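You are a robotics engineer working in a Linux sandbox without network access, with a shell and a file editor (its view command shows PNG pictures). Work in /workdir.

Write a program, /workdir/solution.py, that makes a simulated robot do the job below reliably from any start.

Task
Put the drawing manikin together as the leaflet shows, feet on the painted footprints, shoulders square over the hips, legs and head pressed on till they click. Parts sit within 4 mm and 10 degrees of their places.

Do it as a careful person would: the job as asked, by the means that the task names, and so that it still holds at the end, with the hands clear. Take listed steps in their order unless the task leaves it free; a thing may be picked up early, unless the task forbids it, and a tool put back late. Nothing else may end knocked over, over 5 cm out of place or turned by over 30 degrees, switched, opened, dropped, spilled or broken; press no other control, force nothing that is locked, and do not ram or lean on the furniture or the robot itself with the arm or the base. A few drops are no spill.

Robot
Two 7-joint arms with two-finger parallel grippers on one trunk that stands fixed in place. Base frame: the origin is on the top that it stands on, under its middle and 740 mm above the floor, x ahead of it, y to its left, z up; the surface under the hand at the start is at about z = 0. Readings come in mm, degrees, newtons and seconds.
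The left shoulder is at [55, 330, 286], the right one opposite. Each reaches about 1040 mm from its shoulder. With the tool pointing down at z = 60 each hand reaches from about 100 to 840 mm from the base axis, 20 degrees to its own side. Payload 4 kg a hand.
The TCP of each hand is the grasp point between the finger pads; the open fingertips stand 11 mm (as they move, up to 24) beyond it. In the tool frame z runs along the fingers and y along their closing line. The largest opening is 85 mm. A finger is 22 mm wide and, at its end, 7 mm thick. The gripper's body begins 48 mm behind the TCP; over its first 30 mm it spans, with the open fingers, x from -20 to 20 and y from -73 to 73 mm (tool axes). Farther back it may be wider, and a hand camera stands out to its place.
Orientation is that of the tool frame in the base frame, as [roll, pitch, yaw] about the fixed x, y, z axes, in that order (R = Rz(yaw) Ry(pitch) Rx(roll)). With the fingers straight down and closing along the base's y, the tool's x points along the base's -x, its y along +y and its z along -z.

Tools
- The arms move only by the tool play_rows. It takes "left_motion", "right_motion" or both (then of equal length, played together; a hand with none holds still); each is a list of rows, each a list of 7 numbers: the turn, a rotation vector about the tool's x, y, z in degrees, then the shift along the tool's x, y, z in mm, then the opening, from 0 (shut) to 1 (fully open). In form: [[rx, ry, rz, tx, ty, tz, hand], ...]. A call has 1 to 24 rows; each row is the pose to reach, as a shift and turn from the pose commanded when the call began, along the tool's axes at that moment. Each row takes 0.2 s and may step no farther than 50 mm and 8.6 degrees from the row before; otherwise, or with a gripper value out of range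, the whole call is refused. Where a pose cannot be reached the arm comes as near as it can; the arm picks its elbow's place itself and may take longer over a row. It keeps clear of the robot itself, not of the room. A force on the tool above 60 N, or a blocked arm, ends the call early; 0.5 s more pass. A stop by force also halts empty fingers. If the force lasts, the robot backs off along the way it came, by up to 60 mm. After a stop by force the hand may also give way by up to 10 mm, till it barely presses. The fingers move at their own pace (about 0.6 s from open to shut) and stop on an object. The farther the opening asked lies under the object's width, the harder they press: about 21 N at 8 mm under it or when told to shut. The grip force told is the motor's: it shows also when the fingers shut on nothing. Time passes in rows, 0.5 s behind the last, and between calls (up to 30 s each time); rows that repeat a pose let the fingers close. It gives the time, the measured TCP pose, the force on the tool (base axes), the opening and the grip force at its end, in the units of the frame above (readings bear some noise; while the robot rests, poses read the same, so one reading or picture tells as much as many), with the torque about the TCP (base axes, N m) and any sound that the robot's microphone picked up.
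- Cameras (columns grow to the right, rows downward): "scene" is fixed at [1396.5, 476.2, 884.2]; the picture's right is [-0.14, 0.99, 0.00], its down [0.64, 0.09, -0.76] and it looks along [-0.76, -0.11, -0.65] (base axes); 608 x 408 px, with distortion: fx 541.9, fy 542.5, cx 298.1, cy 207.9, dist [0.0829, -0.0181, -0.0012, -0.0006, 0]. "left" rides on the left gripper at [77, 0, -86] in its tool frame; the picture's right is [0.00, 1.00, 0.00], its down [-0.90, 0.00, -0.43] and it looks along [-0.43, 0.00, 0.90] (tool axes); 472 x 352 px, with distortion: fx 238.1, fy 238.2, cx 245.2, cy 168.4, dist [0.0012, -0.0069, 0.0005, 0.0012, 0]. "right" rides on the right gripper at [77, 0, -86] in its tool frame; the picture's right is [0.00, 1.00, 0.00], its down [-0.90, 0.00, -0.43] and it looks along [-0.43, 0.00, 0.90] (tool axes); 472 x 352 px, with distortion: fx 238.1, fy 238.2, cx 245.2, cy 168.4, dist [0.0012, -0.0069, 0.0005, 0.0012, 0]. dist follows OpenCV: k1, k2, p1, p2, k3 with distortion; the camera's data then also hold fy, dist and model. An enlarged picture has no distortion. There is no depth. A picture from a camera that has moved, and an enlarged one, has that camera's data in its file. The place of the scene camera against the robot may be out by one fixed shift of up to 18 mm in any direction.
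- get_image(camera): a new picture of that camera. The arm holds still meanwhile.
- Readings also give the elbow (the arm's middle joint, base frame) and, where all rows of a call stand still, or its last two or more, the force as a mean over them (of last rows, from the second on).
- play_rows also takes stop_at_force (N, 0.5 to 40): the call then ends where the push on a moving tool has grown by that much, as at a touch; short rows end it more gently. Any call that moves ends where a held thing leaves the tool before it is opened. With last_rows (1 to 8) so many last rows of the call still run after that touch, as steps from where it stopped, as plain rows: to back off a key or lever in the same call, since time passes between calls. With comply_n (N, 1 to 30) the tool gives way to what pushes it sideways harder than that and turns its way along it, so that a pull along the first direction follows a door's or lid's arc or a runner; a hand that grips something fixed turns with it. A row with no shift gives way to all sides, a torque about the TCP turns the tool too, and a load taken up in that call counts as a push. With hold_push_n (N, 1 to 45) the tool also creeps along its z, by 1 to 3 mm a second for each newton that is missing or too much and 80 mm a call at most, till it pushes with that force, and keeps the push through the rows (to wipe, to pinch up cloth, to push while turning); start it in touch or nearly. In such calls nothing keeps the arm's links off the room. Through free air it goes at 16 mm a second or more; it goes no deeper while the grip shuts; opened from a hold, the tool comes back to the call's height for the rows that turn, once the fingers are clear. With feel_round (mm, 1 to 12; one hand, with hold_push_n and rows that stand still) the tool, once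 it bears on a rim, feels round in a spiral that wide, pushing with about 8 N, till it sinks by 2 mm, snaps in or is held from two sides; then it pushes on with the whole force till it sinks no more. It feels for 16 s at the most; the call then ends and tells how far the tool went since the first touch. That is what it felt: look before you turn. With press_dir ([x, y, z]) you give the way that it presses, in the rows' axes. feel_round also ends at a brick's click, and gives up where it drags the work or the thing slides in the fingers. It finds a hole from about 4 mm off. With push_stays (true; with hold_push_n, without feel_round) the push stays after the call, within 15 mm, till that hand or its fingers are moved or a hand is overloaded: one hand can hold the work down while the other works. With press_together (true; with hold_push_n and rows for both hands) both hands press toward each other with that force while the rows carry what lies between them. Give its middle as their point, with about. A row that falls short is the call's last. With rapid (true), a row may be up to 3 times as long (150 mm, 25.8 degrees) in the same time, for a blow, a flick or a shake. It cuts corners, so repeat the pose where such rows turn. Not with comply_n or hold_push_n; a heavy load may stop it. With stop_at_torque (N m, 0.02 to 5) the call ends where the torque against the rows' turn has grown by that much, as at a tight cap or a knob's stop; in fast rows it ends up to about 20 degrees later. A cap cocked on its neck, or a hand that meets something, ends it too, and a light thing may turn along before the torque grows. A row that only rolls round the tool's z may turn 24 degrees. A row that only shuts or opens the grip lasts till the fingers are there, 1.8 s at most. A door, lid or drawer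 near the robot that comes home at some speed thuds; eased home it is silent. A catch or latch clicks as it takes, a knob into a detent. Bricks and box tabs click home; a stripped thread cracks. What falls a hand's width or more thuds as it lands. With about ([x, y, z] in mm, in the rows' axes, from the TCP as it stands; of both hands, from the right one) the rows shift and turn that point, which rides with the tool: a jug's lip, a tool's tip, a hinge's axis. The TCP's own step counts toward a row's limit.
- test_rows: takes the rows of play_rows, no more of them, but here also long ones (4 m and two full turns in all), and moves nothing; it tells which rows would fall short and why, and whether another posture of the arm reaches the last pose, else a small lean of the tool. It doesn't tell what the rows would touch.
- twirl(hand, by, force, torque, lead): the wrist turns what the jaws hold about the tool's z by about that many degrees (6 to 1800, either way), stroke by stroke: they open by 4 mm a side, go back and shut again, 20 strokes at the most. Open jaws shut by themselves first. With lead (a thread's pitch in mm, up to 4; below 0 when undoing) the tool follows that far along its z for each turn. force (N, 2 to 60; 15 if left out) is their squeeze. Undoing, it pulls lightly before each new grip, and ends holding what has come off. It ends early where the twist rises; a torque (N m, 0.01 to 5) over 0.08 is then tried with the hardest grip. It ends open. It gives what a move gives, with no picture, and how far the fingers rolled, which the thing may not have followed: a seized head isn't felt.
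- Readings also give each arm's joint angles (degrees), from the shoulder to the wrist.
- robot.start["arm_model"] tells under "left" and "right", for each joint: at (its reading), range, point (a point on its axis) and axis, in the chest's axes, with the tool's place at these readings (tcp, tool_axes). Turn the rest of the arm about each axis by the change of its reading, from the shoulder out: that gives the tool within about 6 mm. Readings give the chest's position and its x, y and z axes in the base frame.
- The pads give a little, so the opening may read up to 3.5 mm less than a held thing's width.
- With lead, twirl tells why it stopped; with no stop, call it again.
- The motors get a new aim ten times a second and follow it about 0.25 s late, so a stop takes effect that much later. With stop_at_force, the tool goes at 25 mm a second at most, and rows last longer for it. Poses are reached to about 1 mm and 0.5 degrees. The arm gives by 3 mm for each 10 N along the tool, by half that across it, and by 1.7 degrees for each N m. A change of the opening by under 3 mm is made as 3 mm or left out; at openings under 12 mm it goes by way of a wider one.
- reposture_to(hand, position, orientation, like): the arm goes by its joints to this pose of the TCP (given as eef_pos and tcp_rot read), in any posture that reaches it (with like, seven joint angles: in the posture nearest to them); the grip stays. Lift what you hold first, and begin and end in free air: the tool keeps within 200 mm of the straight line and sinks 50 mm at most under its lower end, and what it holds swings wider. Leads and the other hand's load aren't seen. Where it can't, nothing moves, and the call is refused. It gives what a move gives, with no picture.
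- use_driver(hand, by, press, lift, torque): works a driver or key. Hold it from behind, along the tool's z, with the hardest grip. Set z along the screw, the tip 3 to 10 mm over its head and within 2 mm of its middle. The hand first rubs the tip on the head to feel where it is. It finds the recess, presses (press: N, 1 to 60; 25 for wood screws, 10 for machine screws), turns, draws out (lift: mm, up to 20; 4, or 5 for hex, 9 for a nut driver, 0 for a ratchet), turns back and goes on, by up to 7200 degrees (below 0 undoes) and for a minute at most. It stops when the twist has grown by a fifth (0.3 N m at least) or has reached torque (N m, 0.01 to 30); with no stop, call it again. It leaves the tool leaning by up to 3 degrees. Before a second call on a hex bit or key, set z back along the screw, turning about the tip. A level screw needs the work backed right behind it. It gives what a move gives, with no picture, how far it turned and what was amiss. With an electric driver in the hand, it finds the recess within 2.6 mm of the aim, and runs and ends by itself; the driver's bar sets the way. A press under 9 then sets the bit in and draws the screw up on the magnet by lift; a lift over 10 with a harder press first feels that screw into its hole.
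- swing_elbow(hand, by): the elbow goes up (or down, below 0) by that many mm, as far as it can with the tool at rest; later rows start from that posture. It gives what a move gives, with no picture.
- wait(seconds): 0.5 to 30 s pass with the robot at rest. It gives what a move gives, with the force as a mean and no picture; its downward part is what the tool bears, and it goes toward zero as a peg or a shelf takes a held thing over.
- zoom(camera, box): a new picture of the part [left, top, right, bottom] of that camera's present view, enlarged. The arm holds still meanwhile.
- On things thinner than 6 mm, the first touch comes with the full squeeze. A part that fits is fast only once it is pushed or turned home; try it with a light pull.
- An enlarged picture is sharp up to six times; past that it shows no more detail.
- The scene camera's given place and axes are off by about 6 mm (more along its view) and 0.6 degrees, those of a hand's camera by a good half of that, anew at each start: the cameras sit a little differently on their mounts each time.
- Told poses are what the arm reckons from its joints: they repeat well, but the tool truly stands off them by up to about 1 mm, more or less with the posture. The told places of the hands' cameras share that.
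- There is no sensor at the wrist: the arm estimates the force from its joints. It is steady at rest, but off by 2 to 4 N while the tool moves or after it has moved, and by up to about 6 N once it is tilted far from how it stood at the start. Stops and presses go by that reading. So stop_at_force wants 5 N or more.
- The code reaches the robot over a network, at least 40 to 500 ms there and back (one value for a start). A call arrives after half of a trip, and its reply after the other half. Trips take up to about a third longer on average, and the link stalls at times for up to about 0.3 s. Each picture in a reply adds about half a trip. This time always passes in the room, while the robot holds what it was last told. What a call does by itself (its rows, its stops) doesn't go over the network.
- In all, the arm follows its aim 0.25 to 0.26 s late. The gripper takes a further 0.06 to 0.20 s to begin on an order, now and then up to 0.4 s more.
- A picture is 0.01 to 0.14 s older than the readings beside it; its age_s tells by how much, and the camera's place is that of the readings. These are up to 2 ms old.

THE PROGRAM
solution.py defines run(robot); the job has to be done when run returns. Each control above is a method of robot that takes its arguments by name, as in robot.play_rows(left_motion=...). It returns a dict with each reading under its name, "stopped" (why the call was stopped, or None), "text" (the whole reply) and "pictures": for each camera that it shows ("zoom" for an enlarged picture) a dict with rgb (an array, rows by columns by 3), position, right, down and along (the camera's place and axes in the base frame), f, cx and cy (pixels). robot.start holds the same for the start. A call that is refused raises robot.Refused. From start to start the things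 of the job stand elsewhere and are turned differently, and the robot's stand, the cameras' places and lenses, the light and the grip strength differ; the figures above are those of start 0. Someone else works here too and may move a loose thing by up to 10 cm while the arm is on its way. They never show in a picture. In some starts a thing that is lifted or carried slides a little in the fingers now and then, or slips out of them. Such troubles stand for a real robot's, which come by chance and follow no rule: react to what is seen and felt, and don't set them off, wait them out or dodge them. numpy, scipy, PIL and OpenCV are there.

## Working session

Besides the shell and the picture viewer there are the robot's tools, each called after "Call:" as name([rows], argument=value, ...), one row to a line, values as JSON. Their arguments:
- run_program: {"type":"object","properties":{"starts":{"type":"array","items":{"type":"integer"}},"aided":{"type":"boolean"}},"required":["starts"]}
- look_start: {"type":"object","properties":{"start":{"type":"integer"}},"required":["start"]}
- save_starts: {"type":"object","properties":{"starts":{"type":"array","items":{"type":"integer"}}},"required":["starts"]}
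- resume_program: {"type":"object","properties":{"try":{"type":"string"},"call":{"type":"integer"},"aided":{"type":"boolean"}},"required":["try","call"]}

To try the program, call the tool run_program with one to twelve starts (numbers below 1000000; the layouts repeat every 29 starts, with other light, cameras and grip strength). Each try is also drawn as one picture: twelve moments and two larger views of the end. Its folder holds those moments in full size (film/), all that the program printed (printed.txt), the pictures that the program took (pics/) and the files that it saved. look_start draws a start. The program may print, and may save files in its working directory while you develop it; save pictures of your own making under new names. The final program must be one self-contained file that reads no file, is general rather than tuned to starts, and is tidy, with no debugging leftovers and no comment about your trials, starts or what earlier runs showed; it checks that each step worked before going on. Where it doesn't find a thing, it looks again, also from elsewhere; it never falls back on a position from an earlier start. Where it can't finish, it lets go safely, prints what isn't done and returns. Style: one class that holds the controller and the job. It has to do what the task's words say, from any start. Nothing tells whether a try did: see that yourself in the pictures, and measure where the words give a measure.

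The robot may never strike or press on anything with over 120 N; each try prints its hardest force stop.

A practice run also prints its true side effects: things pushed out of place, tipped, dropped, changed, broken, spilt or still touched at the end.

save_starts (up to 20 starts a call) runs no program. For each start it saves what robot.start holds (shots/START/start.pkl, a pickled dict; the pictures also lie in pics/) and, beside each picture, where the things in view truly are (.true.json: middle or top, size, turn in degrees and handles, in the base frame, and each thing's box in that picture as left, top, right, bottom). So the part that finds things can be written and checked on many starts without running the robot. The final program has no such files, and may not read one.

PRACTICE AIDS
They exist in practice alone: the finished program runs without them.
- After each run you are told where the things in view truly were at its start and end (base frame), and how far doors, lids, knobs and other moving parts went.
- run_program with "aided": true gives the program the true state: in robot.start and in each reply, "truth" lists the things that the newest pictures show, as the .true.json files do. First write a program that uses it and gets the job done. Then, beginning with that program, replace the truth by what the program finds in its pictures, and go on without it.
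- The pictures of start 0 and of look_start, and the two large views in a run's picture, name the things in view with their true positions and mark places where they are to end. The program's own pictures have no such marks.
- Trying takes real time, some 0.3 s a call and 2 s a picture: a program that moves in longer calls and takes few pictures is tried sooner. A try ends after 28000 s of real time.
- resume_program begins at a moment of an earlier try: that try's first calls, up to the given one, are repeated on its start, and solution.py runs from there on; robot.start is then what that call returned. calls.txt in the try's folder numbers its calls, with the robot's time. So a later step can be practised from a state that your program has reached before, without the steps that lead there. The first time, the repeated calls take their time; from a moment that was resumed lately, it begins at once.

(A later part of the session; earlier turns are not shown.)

```bash
cd /workdir; cat src/30_motion.py
```

```text
# ---------------------------------------------------------------- the controller and the job

class ManikinBuilder:
    """Finds the parts, takes them one by one and seats them. A step that fails raises RuntimeError."""

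    def __init__(self, robot):
        self.robot = robot
        self.readings = dict(robot.start)
        chest = pose(robot.start["chest position"], np.array(robot.start["chest axes"]).T)
        self.arms = {hand: read_arm(robot.start["arm_model"][hand], chest, self.joints(hand)) for hand in HANDS}
        self.opening = {hand: MAX_OPENING for hand in HANDS}
        self.mount = {hand: CAMERA_MOUNT for hand in HANDS}
        self.mount_share = {hand: 0.35 for hand in HANDS}
        self.grey = {hand: np.zeros(2) for hand in HANDS}
        self.near = self.far = self.hand = None
        self.board = self.workplace = np.eye(4)
        self.figure = [SimpleNamespace(kind="plinth", place=PLINTH_ON_BOARD, seat=np.eye(4))]
        self.loose = [SimpleNamespace(kind="rack", place=RACK_ON_BOARD)]
        self.loose += [SimpleNamespace(kind="arm", place=slot, merit=2) for slot in RACK_SLOTS]
        self.held = self.unchecked = None
        self.overviews = []
        self.last_seen = []
        self.aim, self.failed_aims = np.eye(4), []
        self.clicks = self.reaches = self.surprises = 0
        self.random = np.random.default_rng(0)
        self.shunned = {hand: [] for hand in HANDS}
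        self.cut_off = []
        self.wedged = False

    # ------------------------------------------------------------ readings

    def call(self, name, **arguments):
        """Calls the robot, and keeps track of its readings and of the part that it holds."""
        reply = getattr(self.robot, name)(**arguments)
        self.readings.update(reply)
        self.clicks += any("heard" in line and "snap" in line for line in reply.get("text", "").splitlines())
        if self.held is not None:
            self.held.place = self.tool(self.held.hand) @ self.held.hold
        return reply

    def tool(self, hand):
        axes = Rotation.from_euler("xyz", self.readings[hand + "_tcp_rot"], degrees=True).as_matrix()
        return pose(self.readings[hand + "_eef_pos"], axes)

    def joints(self, hand):
        return np.array(self.readings[hand + "_joint angles"], float)

    def width(self, hand):
        return float(self.readings[hand + "_grip_width"])

    def is_gripping(self, hand):
        return self.opening[hand] == 0 and self.width(hand) >= 5

    def check_grip(self):
        """Gives up the held part if the fingers have lost it."""
        if self.held is not None and self.width(self.held.hand) < 5:
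            lost, self.held = self.held, None
            self.last_seen = [lost.place[:3, 3]]
            raise RuntimeError(f"the {lost.kind} has left the fingers")

    # ------------------------------------------------------------ clearance

    def robot_blocks(self, hand):
        """The trunk and the other arm."""
        other = HANDS[1 - HANDS.index(hand)]
        points, _, tools = forward(self.arms[other], self.joints(other)[None])
        blocks = [rod((0, 0, -50), (0, 0, 80), 65), rod((0, 0, 0), (0, 0, 1000), 38)]
        chain = [points[0, 1] * (1, 1, 0), points[0, 1], points[0, 3], points[0, 5], apply(tools[0], (0, 0, -140))]
        blocks += [rod(a - 55 * unit(b - a), b + 55 * unit(b - a), 70) for a, b in zip(chain, chain[1:])]
        return blocks + [block(tools[0] @ shift(z=-12), (22, 75, 38)), block(tools[0] @ shift(22, 0, -117), (92, 80, 69), 40)]

    def obstacles(self, hand, but=None):
        """All that a hand has to keep clear of. The leaflet gets a wide berth unless attempts keep failing."""
        blocks = self.robot_blocks(hand) + room_blocks(self.workplace) + [block(self.board @ shift(z=5), (380, 150, 5))]
        berth = np.interp(len(self.failed_aims), (0, 2, 6), (12, 3, -5))
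        for thing in self.loose + self.figure:
            if thing.kind == "leaflet":
                blocks.append(block(thing.place @ LEAFLET_LEAN @ shift(0, 12, 150), (210 + berth, 14 + berth / 2, 149 + berth)))
            elif thing is not but:
                blocks += body_blocks(SHAPES[thing.kind], thing.place)
        return blocks

    def moving_spheres(self, hand, opening=None):
        """Spheres that cover the hand, as it is and as it is to open, and what it holds."""
        spheres = [hand_spheres(self.width(hand))]
        if opening is not None:
            spheres.append(hand_spheres(opening))
        if self.held is not None and self.held.hand == hand:
            spheres.append(body_spheres(SHAPES[self.held.kind], self.held.hold))
        return np.vstack(spheres)

    def room(self, hand, joints, blocks, spheres):
        """For each posture, its gap to each obstacle and, last, a measure of the room that the arm leaves itself."""
        arm = self.arms[hand]
        points, axes, tools = forward(arm, joints)
        on_hand, (on_links, radii) = carry(tools, spheres[:, :3]), link_spheres(points, axes)
        found = np.minimum(gaps(on_hand, spheres[:, 3], blocks), gaps(on_links, radii + LINK_MARGIN, blocks))
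        own = [(segment_distance(on_hand, arm.shoulder, end) - spheres[:, 3]).min(1) - 55
               for end in (points[:, 3], points[:, 1] * (1, 1, 0))]
        own += [2 * np.abs(joints - posture).max(1) - 12 for posture in self.shunned[hand]]
        return np.column_stack([found, np.minimum(np.min(own + [5 * (limit_room(arm, joints) - 3)], 0), 60)])

    def path_room(self, hand, joints, path, blocks, spheres):
        """The room (steps, n, obstacles) along a path of rows from each posture, and the postures at its end."""
        traced, reached = [joints], np.ones(len(joints), bool)
        for goal in path:
            joints, miss = approach(self.arms[hand], joints, goal, 2)
            traced.append(joints)
            reached &= miss < 2.5
        if len(joints) == 1:
            traced = [a + (b - a) * s for a, b in zip(traced, traced[1:]) for s in (0, 0.25, 0.5, 0.75)] + traced[-1:]
        room = self.room(hand, np.vstack(traced), blocks, spheres).reshape(len(traced), len(joints), len(blocks) + 1)
        room[:, ~reached] = -1e3
        return room, joints

    def path_test(self, hand, stops, blocks, spheres, then=None):
        """A function that tells, for postures at the first of some poses, whether rows lead through the rest."""
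        path = [p for a, b in zip(stops, stops[1:]) for p in between(a, b, step=30)]

        def passable(joints, slack=0.0):
            room, ends = self.path_room(hand, joints, path, blocks, spheres)
            fit = (room[:, :, :-1].min((0, 2)) > -0.5 - slack) & (room[:, :, -1].min(0) > 5 - 2 * slack)
            return fit & then(ends, slack) if then and fit.any() else fit
        return passable

    @staticmethod
    def roomy(room, tight_start=True, tight_end=True):
        """Whether paths keep a margin, which may dwindle only toward an end that is tight anyway."""
        wanted = np.full(room.shape, 8.0)
        if tight_start:
            wanted = np.minimum(wanted, np.maximum(np.maximum.accumulate(room) - 4, np.clip(room[0] - 1.5, -45, 1)))
        if tight_end:
            wanted = np.minimum(wanted, np.maximum(np.maximum.accumulate(room[::-1])[::-1] - 4, 1))
        return (room >= wanted).all((0, 2))

    # ------------------------------------------------------------ planning

    def lifted(self, hand, tool, height):
        """The tool pose raised to a height and drawn to where the arm reaches it."""
        result = tool.copy()
        result[2, 3] = max(tool[2, 3], height)
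        way = result[:3, 3] - WRIST_TO_TCP * result[:3, 2] - self.arms[hand].shoulder
        out = np.linalg.norm(way[:2])
        farthest = np.sqrt(max(700.0 ** 2 - way[2] ** 2, 1.0))
        if height > tool[2, 3] and out > farthest:
            result[:2, 3] -= way[:2] * (1 - farthest / out)
        return result

    def safe_height(self, spheres, *tools):
        """The tool's height at which it passes over any loose part, wherever that may have been put."""
        kinds = self.missing()[self.held is not None:]
        top = max([SHAPES[kind].points[:, 2].max() for kind in kinds] + [40])
        return top + 22 + max((spheres[:, 3] - spheres[:, :3] @ tool[2, :3]).max() for tool in tools)

    def crossings(self, hand, goal, spheres):
        """Pairs of poses over the tool and over a goal, from the lowest safe height up."""
        start = self.tool(hand)
        lowest = min(start[2, 3], goal[2, 3])
        if np.linalg.norm(goal[:2, 3] - start[:2, 3]) > 110:
            lowest = max(lowest, self.safe_height(spheres, start, goal))
        heights = [lowest] + [h for h in (130, 190, 250, 310, 370, 440) if h > lowest + 20]
        return [(self.lifted(hand, start, h), self.lifted(hand, goal, h)) for h in heights]

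    def plan_rows(self, hand, goal, then, blocks, spheres):
        """A way to a pose by rows alone, or None."""
        start, now = self.tool(hand), self.joints(hand)[None]
        for long_way in (False, True):
            for a, b in self.crossings(hand, goal, spheres):
                path = between(start, a, step=35) + between(a, b, long_way) + between(b, goal, step=35)
                room, end = self.path_room(hand, now, path, blocks, spheres)
                if self.roomy(room)[0] and then(end, 3)[0]:
                    return path, [], []
        return None

    def ramps(self, hand, goals, then, blocks, spheres):
        """The postures to which rows lead up from the tool, and those from which they lead down to any of some goals.

        Each comes with these rows and a drawback. The present posture and those at the goals need no rows."""
        start, now, arm = self.tool(hand), self.joints(hand), self.arms[hand]
        rises, sinks = [SimpleNamespace(joints=now, rows=[start], drawback=TIGHT)], []
        for a, _ in self.crossings(hand, goals[0], spheres):
            rows = between(start, a, step=35)
            room, top = self.path_room(hand, now[None], rows, blocks, spheres)
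            if self.roomy(room)[0] and hand_gap(a[None], spheres + (0, 0, 0, SWING), blocks)[0] >= 4:
                rises.append(SimpleNamespace(joints=top[0], rows=rows, drawback=len(rows)))
        for rank, goal in enumerate(goals):
            for b, drawback in [(goal, TIGHT)] + [(b, 0) for _, b in self.crossings(hand, goal, spheres)]:
                options, rows = postures(arm, b), between(b, goal, step=35)
                if len(options) and hand_gap(b[None], spheres + (0, 0, 0, SWING), blocks)[0] >= 2:
                    room, end = self.path_room(hand, options, rows, blocks, spheres)
                    fit = self.roomy(room, tight_start=False) & then(goal)(end)
                    drawbacks = drawback + 12 * rank + len(rows) + 2 * (60 - room[0].min(1)) + np.abs(options[:, 4])
                    sinks += [SimpleNamespace(joints=q, rows=rows, drawback=d) for q, d in zip(options[fit], drawbacks[fit])]
        return rises, sinks

    def can_sweep(self, hand, a, b, blocks, spheres):
        """Whether the joints can turn evenly from one posture to another, the tool near its straight line."""
        places = forward(self.arms[hand], np.linspace(a, b, 12))[2][:, :3, 3]
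        straight = np.linspace(places[0], places[-1], len(places))
        if np.linalg.norm(places - straight, axis=1).max() > 150 or places[:, 2].min() < straight[:, 2].min() - 30:
            return False
        count = max(np.abs(b - a).max() / 3, np.linalg.norm(np.diff(places, axis=0), axis=1).max() * 0.7)
        return self.roomy(self.room(hand, np.linspace(a, b, int(count) + 3), blocks, spheres)[:, None])[0]

    def wriggle(self, hand, joints, blocks, spheres):
        """Small steps of the tool that lead from a posture to more room, each with the posture that it leaves."""
        arm, height = self.arms[hand], self.safe_height(spheres, turn("x", 180))
        joints, tools = joints[None, None], forward(arm, joints[None])[2][None]
        floors, steps = np.minimum(self.room(hand, joints[0], blocks, spheres) - 1.5, 8), np.zeros((1, 6))
        for size in np.geomspace(2, 14, 30).clip(0, 10):
            i = self.random.integers(len(steps), size=90)
            steps = 1.3 * unit(steps[i]) + self.random.normal(0, 0.5, (90, 6))
            goals = tools[i, -1] @ motions(unit(steps) * size * (1.6, 1.6, 1.6, 0.35, 0.35, 0.7))
            reached, miss = approach(arm, joints[i, -1], goals, 2)
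            room = self.room(hand, reached, blocks, spheres)
            lack = np.maximum(36 - room, 0) ** 2 / 20
            lack = lack.sum(1) + np.maximum(height - goals[:, 2, 3], 0) / 4 + tilt(goals) / 2
            best = [j for j in lack.argsort() if miss[j] < 1 and (room[j] >= floors[i[j]]).all()][:9]
            if not best:
                break
            joints, tools = (np.hstack([old[i], new[:, None]])[best] for old, new in ((joints, reached), (tools, goals)))
            floors, steps = np.maximum(floors[i], np.minimum(room - 4, 8))[best], steps[best]
        return list(tools[0]), joints[0]

    def winding_ramps(self, hand, ramps, blocks, spheres):
        """Ramps that wind out of the tight postures among some others; their rows lead outward."""
        found, starts = [], []
        for ramp in ramps:
            if ramp.drawback >= TIGHT and len(starts) < 4 and all(np.abs(ramp.joints - q).max() > 30 for q in starts):
                starts.append(ramp.joints)
                rows, joints = self.wriggle(hand, ramp.joints, blocks, spheres)
                free = self.room(hand, joints, blocks, spheres + (0, 0, 0, SWING)).min(1) > 2
                found += [SimpleNamespace(joints=joints[i], rows=rows[:i + 1], drawback=ramp.drawback - TIGHT / 2 + 2 * i)
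                          for i in np.flatnonzero(free)[::-4]]
        return found

    def roadmap(self, hand, rises, sinks, blocks, spheres, density):
        """Postures, those of the rises and sinks first, and pairs of them that are near each other, with costs.

        density: how many postures are tried for every 20 degrees of the first joint."""
        arm, ends = self.arms[hand], np.array([ramp.joints for ramp in rises + sinks])
        outermost = [max(ramps, key=lambda ramp: len(ramp.rows)).joints for ramps in (rises, sinks)]
        wide = np.vstack([swung(np.array(outermost)), hanging_postures(arm, self.random)])
        wide = wide[rough_gap(arm, wide, blocks) > 0]
        wide = np.vstack([wide[wide[:, 0] // 20 == i][:density] for i in range(-9, 9)])
        wide = wide[self.room(hand, wide, blocks, spheres).min(1) >= 9]
        nodes = np.vstack([ends, wide])
        weighted = nodes * JOINT_SWEEPS
        nearest = len(ends) + KDTree(weighted[len(ends):]).query(weighted, 30)[1]
        pairs = np.column_stack([np.arange(nearest.size) // 30, nearest.ravel()])
        pairs = np.unique(np.vstack([pairs, pairs[:, ::-1]]), axis=0)
        pairs = pairs[(pairs[:, 1] >= len(rises)) & ((pairs[:, 0] < len(rises)) | (pairs[:, 0] >= len(ends)))]
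        clear = np.minimum(rough_gap(arm, nodes, blocks)[pairs].min(1) - 1, 0)
        pairs = pairs[rough_gap(arm, nodes[pairs].mean(1), blocks) > clear]
        low = forward(arm, nodes)[2][:, 2, 3] < self.safe_height(spheres, turn("x", 180))
        costs = 15 + np.linalg.norm(weighted[pairs[:, 0]] - weighted[pairs[:, 1]], axis=1) + 60 * low[pairs[:, 1]]
        return nodes, pairs, costs

    def find_detour(self, hand, rises, sinks, blocks, spheres, density):
        """A way from one of some rises through the roadmap to one of some sinks, or None."""
        nodes, pairs, costs = self.roadmap(hand, rises, sinks, blocks, spheres, density)
        origin, sound = len(nodes), set()
        pairs = np.vstack([pairs, [(origin, i) for i in range(len(rises))]])
        costs = np.r_[costs, [rise.drawback for rise in rises]]
        for _ in range(1000):
            graph = csr_matrix((costs, pairs.T), shape=(origin + 1,) * 2)
            total, before = dijkstra(graph, indices=origin, return_predecessors=True)
            total = total[len(rises):][:len(sinks)] + [sink.drawback for sink in sinks]
            if total.min() > 1e6:
                break
            route = [len(rises) + total.argmin()]
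            while route[0] >= len(rises):
                route.insert(0, before[route[0]])
            for i, j in set(zip(route, route[1:])) - sound:
                if self.can_sweep(hand, nodes[i], nodes[j], blocks, spheres):
                    sound.add((i, j))
                else:
                    costs[(pairs[:, 0] == i) & (pairs[:, 1] == j)] = 2e6
            if sound.issuperset(zip(route, route[1:])):
                return rises[route[0]].rows, self.straighten(hand, nodes[route], blocks, spheres), sinks[total.argmin()].rows
        return None

    def straighten(self, hand, route, blocks, spheres):
        """A route of postures without needless stops or wrist turns; its start is left out."""
        even = route.copy()
        even[:, 6] = np.linspace(route[0, 6], route[-1, 6], len(route))
        if all(self.can_sweep(hand, a, b, blocks, spheres) for a, b in zip(even, even[1:])):
            route = even
        kept = [0]
        while kept[-1] < len(route) - 1:
            kept.append(next(j for j in range(len(route) - 1, kept[-1], -1) if j == kept[-1] + 1
                             or self.can_sweep(hand, route[kept[-1]], route[j], blocks, spheres)))
        return list(route[kept[1:]])

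    def plan_travel(self, hand, goals, then, spheres):
        """A way to one of some poses, as rows, postures and rows again, that leaves the arm fit for what follows.

        then(goal)(joints) tells for postures at a goal whether the next moves can be made from them."""
        blocks, feasible = self.obstacles(hand), []
        for goal in goals:
            ends = postures(self.arms[hand], goal) if len(feasible) < 7 else []
            if len(ends) and (then(goal)(ends) & (self.room(hand, ends, blocks, spheres).min(1) > 1)).any():
                feasible.append(goal)
                way = self.plan_rows(hand, goal, then(goal), blocks, spheres)
                if way is not None:
                    return way
        rises, sinks = self.ramps(hand, feasible[:4], then, blocks, spheres) if feasible else ([], [])
        if not sinks:
            return None
        wide = spheres + (0, 0, 0, SWING)
        pairs = [(rise.drawback + sink.drawback + np.abs(rise.joints - sink.joints).max(), rise, sink)
                 for rise in rises for sink in sinks]
        for _, rise, sink in sorted(pairs, key=lambda pair: pair[0])[:30]:
            if self.can_sweep(hand, rise.joints, sink.joints, blocks, wide):
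                return rise.rows, [sink.joints], sink.rows
        sinks.sort(key=lambda sink: sink.drawback)
        for density in (220, 700):
            rises += self.winding_ramps(hand, rises, blocks, spheres)
            sinks += [changed(ramp, rows=ramp.rows[::-1]) for ramp in self.winding_ramps(hand, sinks, blocks, spheres)]
            way = self.find_detour(hand, rises, sinks, blocks, wide, density)
            if way is not None:
                return way
        self.cut_off += [sink.joints[:3:2] for sink in sinks]
        return None

    # ------------------------------------------------------------ motion

    def play(self, hand, path, opening=None, **options):
        """Plays tool poses as rows, with the fingers going to an opening in mm. Returns the last reply."""
        if opening is not None:
            self.opening[hand] = opening
        grip = float(np.clip(self.opening[hand] / MAX_OPENING, 0, 1))
        start = self.tool(hand)
        size = int(np.ceil(len(path) / np.ceil(len(path) / 24)))
        for first in range(0, len(path), size):
            steps = [inverse(start) @ goal for goal in path[first:first + size]]
            rows = [[*Rotation.from_matrix(s[:3, :3]).as_rotvec(degrees=True).tolist(), *s[:3, 3].tolist(), grip]
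                    for s in steps]
            reply = self.call("play_rows", **{hand + "_motion": rows}, **options)
            self.check_grip()
            start = start @ steps[-1]
            if reply["stopped"] or apart(self.tool(hand), start)[0] > 15:
                break
        return reply

    def line(self, hand, goal, step=45.0, opening=None, **options):
        return self.play(hand, between(self.tool(hand), goal, step=step), opening, **options)

    def set_grip(self, hand, opening):
        return self.play(hand, [self.tool(hand)], opening)

    def follow(self, hand, path, opening=None):
        """Plays a path, if it moves at all, and lets the arm settle. Tells whether the tool is at its end."""
        start = self.tool(hand)
        path = [p for p, q in zip(path, [start] + path) if max(apart(p, q)) > 0.3]
        if not path and opening in (None, self.opening[hand]):
            return True
        path = path or [start]
        if self.play(hand, path + path[-1:], opening)["stopped"]:
            self.shunned[hand].append(self.joints(hand))
            reached = np.argmin([sum(apart(self.tool(hand), p)) for p in path])
            self.wedged = bool(self.line(hand, ([start] * 2 + path)[reached], step=10)["stopped"])
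            return False
        distance, angle = apart(self.tool(hand), path[-1])
        return distance < 4 and angle < 2

    def turn_joints(self, hand, joints):
        """Sends the arm to a posture. Tells whether it was stopped on the way."""
        goal = forward(self.arms[hand], joints[None])[2][0]
        try:
            reply = self.call("reposture_to", hand=hand, position=goal[:3, 3].tolist(), orientation=angles(goal),
                              like=joints.tolist())
        except self.robot.Refused:
            return False
        self.check_grip()
        return bool(reply["stopped"])

    def reposture(self, hand, joints):
        """Changes the arm's posture, in stages so short that it picks no way of its own. Tells whether it got there."""
        stages = int(np.abs(joints - self.joints(hand)).max() / 50) + 1
        for stage in np.linspace(self.joints(hand), joints, stages + 1)[1:]:
            start = self.joints(hand)
            if self.turn_joints(hand, stage):
                self.shunned[hand].append(self.joints(hand))
                self.wedged = self.turn_joints(hand, start)
                return False
            if np.abs(self.joints(hand) - stage).max() > 9:
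                self.shunned[hand].append(stage)
                return False
        return True

    def visit(self, hand, goals, then=None, opening=None):
        """Takes the tool round everything known to one of some poses, the first ones by preference.

        Tells whether it got there; then(goal) gives the test that the posture there has to pass.
        The fingers go to an opening: before the move if it is narrower, else after it."""
        then = then or (lambda goal: lambda joints, slack=0: np.ones(len(joints), bool))
        narrow = None
        if opening is not None:
            narrow, room = min(opening, self.opening[hand]), hand_gap(np.array(goals), hand_spheres(opening), self.obstacles(hand))
            goals = [goal for goal, gap in zip(goals, room) if gap > 1]
        for _ in range(4):
            way = None if self.wedged else self.plan_travel(hand, goals, then, self.moving_spheres(hand, narrow))
            if way is None:
                return False
            first, route, last = way
            goal = (first + last)[-1]
            if (self.follow(hand, first, narrow) and all(self.reposture(hand, joints) for joints in route)
                    and self.follow(hand, last) and max(apart(self.tool(hand), goal)) < 4
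                    and then(goal)(self.joints(hand)[None], 5)[0]):
                return self.follow(hand, [], opening)
        return False

    def visit_nearest(self, hand, goals, then=None, opening=None):
        """As visit, with the poses that are nearest and least slanted first."""
        goals = sorted(goals, key=lambda goal: np.dot(apart(self.tool(hand), goal), (1, 3)) + 3 * tilt(goal))
        return self.visit(hand, goals, then, opening)

    def work_with(self, hand):
        """Makes a hand the working one, after the other has moved out of its way."""
        if hand != self.hand:
            out, side = 580 if self.hand == self.near else 400, self.arms[self.hand].shoulder[1]
            rests = [shift(out, side + y, 330) @ turn("z", yaw) @ turn("x", 180)
                     for y in (0, -50, 50) for yaw in (90, 180, 270)]
            self.visit_nearest(self.hand, rests)
            self.hand, self.cut_off = hand, []

    def stand_off(self, hand, near, points, then, opening=None):
        """Goes beside and above a pose, for a first look at some points that lie there."""
        blocks, spheres = self.obstacles(hand), self.moving_spheres(hand, opening)
        height = max(self.safe_height(spheres, near), near[2, 3] + 15)
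        side = np.copysign(45, (self.arms[hand].shoulder - near[:3, 3]) @ near[:3, 1])
        bases = [near @ shift(z=(height - near[2, 3]) / near[2, 2])] if 10 < tilt(near) < 63 else []
        goals = [self.lifted(hand, base @ shift(x, y), height)
                 for x in (0, -45) for base in bases + [near] for y in (side, -side, 0)] + [near]
        goals = [goal for goal in goals if in_sight(self.preview(hand, goal), points).mean() > 0.35] or goals
        if not self.visit(hand, goals, lambda goal: self.path_test(hand, [goal, near], blocks, spheres, then), opening):
            raise RuntimeError("the arm finds no way there")
```

```bash
cd /workdir; cat src/10_head.py src/17_parts.py
```

```text
"""Puts the drawing manikin together. Lengths are in mm, angles in degrees unless noted."""
from functools import cache
from types import SimpleNamespace

import cv2
import numpy as np
from scipy.optimize import linprog
from scipy.sparse import csr_matrix
from scipy.sparse.csgraph import dijkstra
from scipy.spatial import ConvexHull, KDTree
from scipy.spatial.distance import cdist
from scipy.spatial.transform import Rotation

HANDS = ("left", "right")
UP = np.array([0.0, 0.0, 1.0])
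MAX_OPENING = 85.0
PICK_PLAY, PUT_PLAY = 14.0, 6.0  # how much wider than a part the fingers open to take it and to leave it
LINK_MARGIN = 8.0  # more room for the arm's links, whose places are known less well than the hand's
SURE = 1.45  # the merit from which a part counts as recognised
SWING = 10.0  # more room for the hand while the arm changes its posture
TIGHT = 300  # the drawback of a change of posture that begins or ends close to things
JOINT_COSTS = np.array([0.3, 0.3, 0.2, 0.1, 0.15, 0.1, 0.1])
JOINT_SWEEPS = np.array([1, 2, 0.7, 1, 0.4, 0.5, 0.25])  # how much room each joint's turn takes


def changed(thing, **fields):
    """A copy of a record with some fields set anew."""
    return SimpleNamespace(**{**vars(thing), **fields})


# ---------------------------------------------------------------- poses

def unit(v):
    v = np.asarray(v, float)
    return v / np.maximum(np.linalg.norm(v, axis=-1, keepdims=True), 1e-9)


def pose(position=(0, 0, 0), axes=None):
    """A 4x4 pose."""
    result = np.eye(4)
    result[:3, 3] = position
    if axes is not None:
        result[:3, :3] = axes
    return result


def turn(axis, degrees):
    """A 4x4 turn about 'x', 'y' or 'z'."""
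    i, j = {"x": (1, 2), "y": (2, 0), "z": (0, 1)}[axis]
    c, s = np.cos(np.radians(degrees)), np.sin(np.radians(degrees))
    result = np.eye(4)
    result[i, i], result[i, j], result[j, i], result[j, j] = c, -s, s, c
    return result


def shift(x=0.0, y=0.0, z=0.0):
    return pose((x, y, z))


def motions(numbers):
    """Poses (n, 4, 4) from shifts and rotation vectors (n, 6)."""
    result = np.tile(np.eye(4), (len(numbers), 1, 1))
    result[:, :3, 3], result[:, :3, :3] = numbers[:, :3], Rotation.from_rotvec(numbers[:, 3:], degrees=True).as_matrix()
    return result


def inverse(a):
    return pose(-a[:3, :3].T @ a[:3, 3], a[:3, :3].T)


def squared(a):
    """A pose rid of rounding errors."""
    return pose(a[:3, 3], Rotation.from_matrix(a[:3, :3]).as_matrix())


def apply(a, points):
    return np.asarray(points, float) @ a[:3, :3].T + a[:3, 3]


def heading(a):
    return float(np.degrees(np.arctan2(a[1, 0], a[0, 0])))


def angles(a):
    """Roll, pitch and yaw of a pose."""
    yaw = heading(a)
    rest = turn("z", -yaw) @ a
    return [*np.degrees(np.arctan2((-rest[1, 2], -rest[2, 0]), (rest[1, 1], rest[0, 0]))).tolist(), yaw]


def level(a):
    """A pose set flat on the table."""
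    return shift(*a[:2, 3]) @ turn("z", heading(a))


def angle_between(u, v):
    return float(np.degrees(np.arccos(np.clip(unit(u) @ unit(v), -1, 1))))


def wrap(degrees, period=360.0):
    return (degrees + period / 2) % period - period / 2


def turning(a, b):
    """The angles between poses."""
    cosine = (np.sum(a[..., :3, :3] * b[..., :3, :3], (-2, -1)) - 1) / 2
    return np.degrees(np.arccos(np.clip(cosine, -1, 1)))


def apart(a, b):
    """Distance and angle between two poses."""
    return np.linalg.norm(a[:3, 3] - b[:3, 3]), turning(a, b)


def between(a, b, long_way=False, step=45.0, step_angle=8.0):
    """Poses from a (left out) to b; long_way rolls the tool the other way round."""
    x, y, z, w = Rotation.from_matrix(a[:3, :3].T @ b[:3, :3]).as_quat()
    roll = wrap(2 * np.degrees(np.arctan2(z, w)))
    lean = Rotation.from_matrix(b[:3, :3] @ turn("z", -roll)[:3, :3] @ a[:3, :3].T).as_rotvec()
    if long_way:
        roll -= np.copysign(360, roll)
    way = b[:3, 3] - a[:3, 3]
    turning = np.hypot(roll, np.degrees(np.linalg.norm(lean)))
    count = int(max(np.linalg.norm(way) / step, turning / step_angle)) + 1
    return [pose(a[:3, 3] + way * s, Rotation.from_rotvec(lean * s).as_matrix() @ a[:3, :3]) @ turn("z", roll * s)
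            for s in np.arange(1, count + 1) / count]


def block(place, half, corner=0.0):
    """An obstacle: a box about a pose, with its four edges along z rounded."""
    return SimpleNamespace(place=place, half=np.array(half, float) - (corner, corner, 0), corner=corner)


def rod(a, b, radius):
    a, b = np.asarray(a, float), np.asarray(b, float)
    axes = Rotation.align_vectors([b - a], [UP])[0].as_matrix()
    return block(pose((a + b) / 2, axes), (radius, radius, np.linalg.norm(b - a) / 2), radius)


def gaps(points, radii, blocks, far=60.0):
    """For each set of spheres (n, k, 3), its gap to each obstacle (n, blocks), capped at far."""
    result = np.full((len(points), len(blocks)), far)
    if not len(points):
        return result
    of_spheres, of_sets = points.mean(0), points.mean(1)
    middles = np.vstack([of_spheres, of_sets])
    spread = np.r_[np.linalg.norm(points - of_spheres, axis=2).max(0) + radii,
                   (np.linalg.norm(points - of_sets[:, None], axis=2) + radii).max(1)]
    for i, b in enumerate(blocks):
        near = box_distance(middles, b) - spread < far
        spheres, sets = near[:len(radii)], near[len(radii):]
        if spheres.any() and sets.any():
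            result[sets, i] = np.minimum((box_distance(points[sets][:, spheres], b) - radii[spheres]).min(1), far)
    return result


def box_distance(points, b):
    out = np.abs((points - b.place[:3, 3]) @ b.place[:3, :3]) - b.half
    return corner_distance(corner_distance(out[..., 0], out[..., 1]) - b.corner, out[..., 2])


def corner_distance(a, b):
    return np.hypot(np.maximum(a, 0), np.maximum(b, 0)) + np.minimum(np.maximum(a, b), 0)


def segment_distance(points, start, ends):
    """Distances of sets of points (n, k, 3) from the lines that run from one start to each of some ends (n, 3)."""
    points, lines = points - start, (ends - start)[:, None]
    share = np.clip((points * lines).sum(2) / (lines * lines).sum(2), 0, 1)
    return np.linalg.norm(points - share[..., None] * lines, axis=2)


def carry(poses, points):
    """Points (k, 3) as each of some poses (n, 4, 4) places them: (n, k, 3)."""
    return points @ poses[:, :3, :3].transpose(0, 2, 1) + poses[:, None, :3, 3]


# ---------------------------------------------------------------- the robot's build

CAMERA_MOUNT = shift(77, 0, -86) @ turn("y", -25.5) @ turn("z", 90)
UPPER_ARM, FOREARM, WRIST_TO_TCP = 420.8, 314.4, 309.5


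def fingertip(opening):
    """How far the fingertips stand beyond the TCP."""
    return np.sqrt(57.15 ** 2 - (opening / 2 - 5.6) ** 2) - 32.75


def hand_spheres(opening):
    """Spheres (x, y, z, radius) in the tool frame that cover the gripper, its camera and the wrist."""
    tip, side = fingertip(opening), opening / 2
    spheres = [(0, 0, -z, 43) for z in (90, 120, 150, 185, 220, 255)]
    spheres += [(55, 0, -112, 14), (84, 0, -97, 24), (-43, 0, -90, 23), (-43, 0, -110, 23)]
    for s in (-1, 1):
        spheres += [(x, s * (side + 3.6), tip - z, 3.6) for x in (-7.4, 7.4) for z in (5, 11, 18, 26, 34)]
        spheres += [(x, s * (side + 3.6), tip - 3.6, 3.6) for x in (-6, 0, 6)]
        spheres += [(0, s * (side + 7.5), tip - z, 7.5) for z in (13, 22, 31)]
        spheres += [(x, s * (side + 15), tip - 47, 12) for x in (-8, 8)]
        spheres += [(0, s * (side + 65) / 2, (tip - 112) / 2, 19), (0, s * 54, -70, 21), (0, s * 18, -67, 22),
                    (62, s * 26, -156, 28)]
    return np.array(spheres, float)


def jaws(width, play):
    """Spheres that cover the hand both on a part and opened round it."""
    return np.vstack([hand_spheres(width), hand_spheres(width + play)])


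def hand_gap(tools, spheres, blocks):
    """For each tool pose, the least gap between the hand and some obstacles."""
    return gaps(carry(tools, spheres[:, :3]), spheres[:, 3], blocks, 5.0).min(1)


def euler_zyz(axes, flipped):
    """Angles of the turns about z, y and z that give each of these matrices."""
    first = np.arctan2(axes[:, 1, 2], axes[:, 0, 2]) + flipped * np.pi
    second = np.arccos(np.clip(axes[:, 2, 2], -1, 1)) * (1 - 2 * flipped)
    third = np.arctan2(axes[:, 2, 1], -axes[:, 2, 0]) + flipped * np.pi
    return wrap(np.degrees(np.stack([first, second, third], 1)))


def read_arm(model, chest, joints):
    """The arm's joint axes and tool pose with all joints at zero, in the base frame.

    The second joint is kept to the side that it is on: the shelf leaves the upper arm no room to pass the upright."""
    moved, points, axes = chest, [], []
    for point, axis, reading in zip(model["point"], unit(model["axis"]), model["at"]):
        points.append(apply(moved, point))
        axes.append(moved[:3, :3] @ axis)
        back = Rotation.from_rotvec(-axis * np.radians(reading)).as_matrix()
        moved = moved @ pose(point - back @ point, back)
    axes = np.array(axes)
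    cross = np.array([np.cross(np.eye(3), axis) for axis in axes])
    tool = moved @ pose(model["tcp"], Rotation.from_matrix(np.array(model["tool_axes"]).T).as_matrix())
    limits = np.array(model["range"], float)
    limits[1, int(joints[1] < 0)] = 0
    return SimpleNamespace(points=np.array(points), axes=axes, cross=cross, tool=tool,
                           signs=np.sign(axes.sum(1)), limits=limits,
                           shoulder=np.array([*points[0][:2], points[1][2]]))


def forward(arm, joints):
    """Joint points (n, 7, 3), joint axes (n, 7, 3) and tool poses (n, 4, 4) for joint angles (n, 7)."""
    count, radians = len(joints), np.radians(joints)
    turned, moved = np.tile(np.eye(3), (count, 1, 1)), np.zeros((count, 3))
    points, axes = np.empty((count, 7, 3)), np.empty((count, 7, 3))
    for i in range(7):
        points[:, i], axes[:, i] = turned @ arm.points[i] + moved, turned @ arm.axes[i]
        a = radians[:, i, None, None]
        turned = turned @ (np.eye(3) + np.sin(a) * arm.cross[i] + (1 - np.cos(a)) * (arm.cross[i] @ arm.cross[i]))
        moved = points[:, i] - turned @ arm.points[i]
    tools = np.tile(np.eye(4), (count, 1, 1))
    tools[:, :3, :3], tools[:, :3, 3] = turned @ arm.tool[:3, :3], turned @ arm.tool[:3, 3] + moved
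    return points, axes, tools


def approach(arm, joints, goal, rounds=3):
    """Least joint motion toward a tool pose, as the arm itself does it; also tells the miss."""
    for i in range(rounds + 1):
        points, axes, tools = forward(arm, joints)
        spin = Rotation.from_matrix(goal[..., :3, :3] @ tools[:, :3, :3].transpose(0, 2, 1)).as_rotvec()
        miss = np.hstack([goal[..., :3, 3] - tools[:, :3, 3], 300 * spin])
        if i == rounds:
            return joints, np.linalg.norm(miss, axis=1)
        jacobian = np.concatenate([np.cross(axes, tools[:, None, :3, 3] - points), 300 * axes], 2)
        square = jacobian.transpose(0, 2, 1) @ jacobian + 25 * np.eye(6)
        joints = joints + np.degrees(jacobian @ np.linalg.solve(square, miss[..., None]))[..., 0]


def within_reach(arm, tools):
    """Whether the wrist can get to where these tool poses need it."""
    reach = np.linalg.norm(tools[..., :3, 3] - WRIST_TO_TCP * tools[..., :3, 2] - arm.shoulder, axis=-1)
    return (reach > 250) & (reach < UPPER_ARM + FOREARM - 12)


def postures(arm, goal):
    """Joint angles that reach a tool pose, for a range of elbow places."""
    if not within_reach(arm, goal):
        return np.empty((0, 7))
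    way = goal[:3, 3] - WRIST_TO_TCP * goal[:3, 2] - arm.shoulder
    reach = np.linalg.norm(way)
    along = way / reach
    above = unit(UP - along * along[2])
    swivel = np.radians(np.arange(-75, 76, 12.5))[:, None]
    foot = (UPPER_ARM ** 2 - FOREARM ** 2 + reach ** 2) / (2 * reach)
    outward = np.cos(swivel) * above + np.sin(swivel) * np.cross(along, above)
    elbow = foot * along + np.sqrt(UPPER_ARM ** 2 - foot ** 2) * outward
    upper, lower = unit(elbow), unit(way - elbow)
    hinge = unit(np.cross(upper, lower))
    upper_axes, lower_axes = (np.stack([np.cross(hinge, z), hinge, z], 2) for z in (upper, lower))
    bend = np.degrees(np.arccos((upper * lower).sum(1)))[:, None]
    wrist = lower_axes.transpose(0, 2, 1) @ goal[:3, :3] @ arm.tool[:3, :3].T
    joints = np.vstack([np.hstack([euler_zyz(upper_axes, i), bend, euler_zyz(wrist, j)])
                        for i in (0, 1) for j in (0, 1)]) * arm.signs
    joints = joints[limit_room(arm, joints) > 0]
    if len(joints):
        joints, miss = approach(arm, joints, goal)
        joints = joints[miss < 1.5]
    return joints


def hanging_postures(arm, random):
    """A spread of postures with the tool pointing about down.

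    The first ones fold the arm in an upright plane, so that the elbow fits between the wall and the shelf."""
    side = (1, np.sign(arm.limits[1].sum()), 1, 1, 1, 1, 1)
    folded = np.array([(0, lift, 0, bend, 0, 0, 0) for lift, bend in ((25.5, 123), (23.5, 128), (29, 124))]) * side
    others = random.uniform((-170, 10, -170, 40, 0, 0, -160), (170, 65, 170, 140, 0, 0, 160), (60000, 7)) * side
    for joints in (folded, others):
        _, axes, tools = forward(arm, joints)
        hinge, along = axes[:, 3] * arm.signs[3], tools[:, :3, 2]
        joints[:, 4] = np.degrees(np.arctan2(-hinge[:, 2], -np.cross(hinge, along)[:, 2])) * arm.signs[4]
        joints[:, 5] = np.degrees(np.arccos(-along[:, 2])) * arm.signs[5]
    others[::4, 4:6] = wrap(others[::4, 4:6] * (1, -1) + (180, 0))
    others[::3, 4:6] *= random.uniform(0, 1.2, others[::3, 4:6].shape)
    folded = [(*joints[:4], twist, joints[5] * share, 0) for joints in folded
              for twist, share in ((0, 1), (0, 0.75), (165, -0.9), (-165, -0.9))]
    joints = np.vstack([swung(np.array(folded)), others])
    return joints[limit_room(arm, joints) > 5]


def swung(joints):
    """Some postures, each with the first joint at many angles."""
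    return np.array([(first, *rest) for first in range(-165, 166, 15) for rest in joints[:, 1:]])


def limit_room(arm, joints):
    """How far the nearest joint is from its end."""
    return np.minimum(joints - arm.limits[:, 0], arm.limits[:, 1] - joints).min(-1)


def rough_gap(arm, joints, blocks):
    """For each posture, the least gap between some obstacles and the elbow, the wrist or the hand's middle."""
    points, _, tools = forward(arm, joints)
    middles = np.stack([points[:, 3], points[:, 5], tools[:, :3] @ (20, 0, -110, 1), tools[:, :3, 3]], 1)
    return gaps(middles, np.array([64, 60, 65, 35]), blocks, 10.0).min(1)


def link_spheres(points, axes):
    """Centres and radii of spheres along upper arm and forearm, each of which curves out to its side of the elbow's drum."""
    shoulder, elbow, wrist, hinge = points[:, 1], points[:, 3], points[:, 5], axes[:, 3]
    centres = [shoulder + (elbow - shoulder) * s + side * axes[:, 1]
               for s, wide in ((0.12, 24), (0.23, 20), (0.34, 15)) for side in (-wide, wide)]
    centres += [shoulder + (elbow - shoulder) * s for s in (0.45, 0.55, 0.66, 0.77, 0.88, 1.0)]
    centres += [elbow + (wrist - elbow) * s for s in (0.17, 0.34, 0.5, 0.67, 0.84, 1.0)]
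    radii = [49] * 6 + [56, 53, 55, 57, 58, 49, 56, 53, 48, 46, 48, 50]
    along = axes[:, 2]
    across = np.cross(hinge, along)
    centres += [elbow + s * hinge + 32 * (np.cos(a) * along + np.sin(a) * across)
                for s in (-51, 51) for a in np.arange(8) * np.pi / 4]
    outward = hinge * np.sign(((points[:, 2] - elbow) * hinge).sum(1, keepdims=True))
    centres += [elbow + unit(end - elbow) * back + side * out * outward
                for end, side in ((shoulder, 1), (wrist, -1)) for back, out in ((0, 24), (50, 23), (95, 14))]
    return np.stack(centres, 1), np.array(radii + [16] * 16 + [49] * 6)


# ---------------------------------------------------------------- parts

def part(seats, rests_on, entry, sites, spins=1, flips=False, clicks=False, drops=(0,)):
    """How a part joins the figure.

    seats: its poses on the plinth; rests_on: the parts that show where that is; entry: how far it slides on;
    sites: where to grip it, as x, z and the widths across y and x; spins and flips: how it may be turned;
    drops: how far above its seat it may be left to slide down its peg."""
    return SimpleNamespace(seats=seats, rests_on=rests_on, entry=entry, sites=sites, spins=spins, flips=flips,
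                           clicks=clicks, drops=drops)


PARTS = {
    "leg": part([shift(x, 0, 20) for x in (-14, 14)], ["plinth"], 12, [(0, 110, 22.7, 22.7), (0, 48, 17.5, 17.5)],
                clicks=True),
    "hips": part([shift(z=148.3)], ["leg"], 10.7, [(0, 10, 32, 53.6), (0, 19, 30.5, 52)], spins=2),
    "ball": part([shift(z=178.4)], ["hips"], 32, [(0, 10, 27.5, 27.5)], spins=12, flips=True, drops=(0, 6)),
    "chest": part([shift(z=198.4)], ["hips", "ball"], 12, [(0, 40, 33.8, 56.6)], spins=2),
    "arm": part([turn("z", a) @ shift(19.1, 0, 249.4) for a in (0, 180)], ["chest"], 10,
                [(20.5, -4, 18.8, 18.8), (20.5, -26, 16, 16), (20.5, -62, 13, 13)]),
    "neck": part([shift(z=249.4)], ["chest"], 22.3, [(0, 6, 15, 15)], spins=12, flips=True, drops=(0, 4, 8)),
    "head": part([shift(z=261.4)], ["chest", "neck"], 10.3, [(0, 19, 27, 27)], spins=12, clicks=True),
}
LIMBS = ("leg", "arm")
ORDER = [kind for kind in PARTS for _ in PARTS[kind].seats]
RACK_SLOTS = [RACK_ON_BOARD @ turn("z", a) @ shift(19.1, 0, 125.3) @ turn("y", 3) for a in (0, 180)]
STATIONS = np.array([(0, -20, 10), (230, -20, 10), (-230, -20, 10), (120, -150, 10), (-120, -150, 10), (120, 90, 10),
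                     (-120, 90, 10), (400, -120, 10), (-400, -120, 10), (380, 120, 10), (-380, 120, 10)], float)


@cache
def symmetries(kind):
    """The poses in which a part fills the same room as it does unmoved."""
    spins = [turn("z", 360 * i / PARTS[kind].spins) for i in range(PARTS[kind].spins)]
    flip = shift(z=SHAPES[kind].points[:, 2].max()) @ turn("x", 180)
    return spins + [spin @ flip for spin in spins if PARTS[kind].flips]


def tilt(poses):
    """How far tools are from pointing straight down."""
    return np.degrees(np.arccos(np.clip(-poses[..., 2, 2], -1, 1)))


def is_upright(kind, place):
    """Whether a part stands as it does in the figure."""
    return place[2, 2] > 0.98 or (PARTS[kind].flips and place[2, 2] < -0.98)


def is_hanging(thing):
    """Whether a loose thing is an arm on the rack."""
    return thing.kind == "arm" and thing.place[2, 3] > 100


def grips_of(thing):
    """Ways to grip a part as it rests: tool poses in its frame, each with its width, site and drawback."""
    up, found = thing.place[2, :3], []
    level = np.degrees(np.arctan2(up[1], up[0])) if np.hypot(*up[:2]) > 0.2 else 0.0
    for rank, (x, z, across_y, across_x) in enumerate(PARTS[thing.kind].sites):
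        for spin in np.arange(0, 360, 15) + level if across_y == across_x else (0, 90, 180, 270):
            width = across_x if spin % 180 == 90 else across_y
            for lean in range(-165, 181, 15):
                site = shift(x, 0, z) @ turn("z", spin) @ turn("y", lean) @ turn("x", 180)
                if tilt(thing.place @ site) < 62 and abs(up @ site[:3, 1]) < 0.45:
                    found += [SimpleNamespace(tool=site @ shift(off, 0, depth - fingertip(width)), width=width, site=site,
                                              drawback=25 * rank + (width - across_y) + 120 / depth + 8 * abs(off))
                              for depth in (2.5, 4.5, 6, 8, 11, 15) for off in (0, -4, 4, -7, 7)]
    return found


def room_blocks(workplace):
    """The table, and the wall with its shelf, brackets and peg rail, round the place where the board belongs."""
    boxes = [((-2000, -2000, -500), (2000, 2000, 0)), ((-2000, 531, 0), (2000, 1500, 2000)),
             ((-2000, 290, 737), (2000, 1500, 2000)), ((-520, 516, 410), (120, 1500, 495))]
    boxes += [((x - 60, 390, 590), (x + 60, 1500, 800)) for x in (-620, 620)]
    pegs = [rod(*apply(workplace, [(x, 530, 450), (x, 447, 464)]), 13) for x in (-400, -200, 0)]
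    return [block(workplace @ pose(np.add(low, high) / 2), np.subtract(high, low) / 2) for low, high in boxes] + pegs
```

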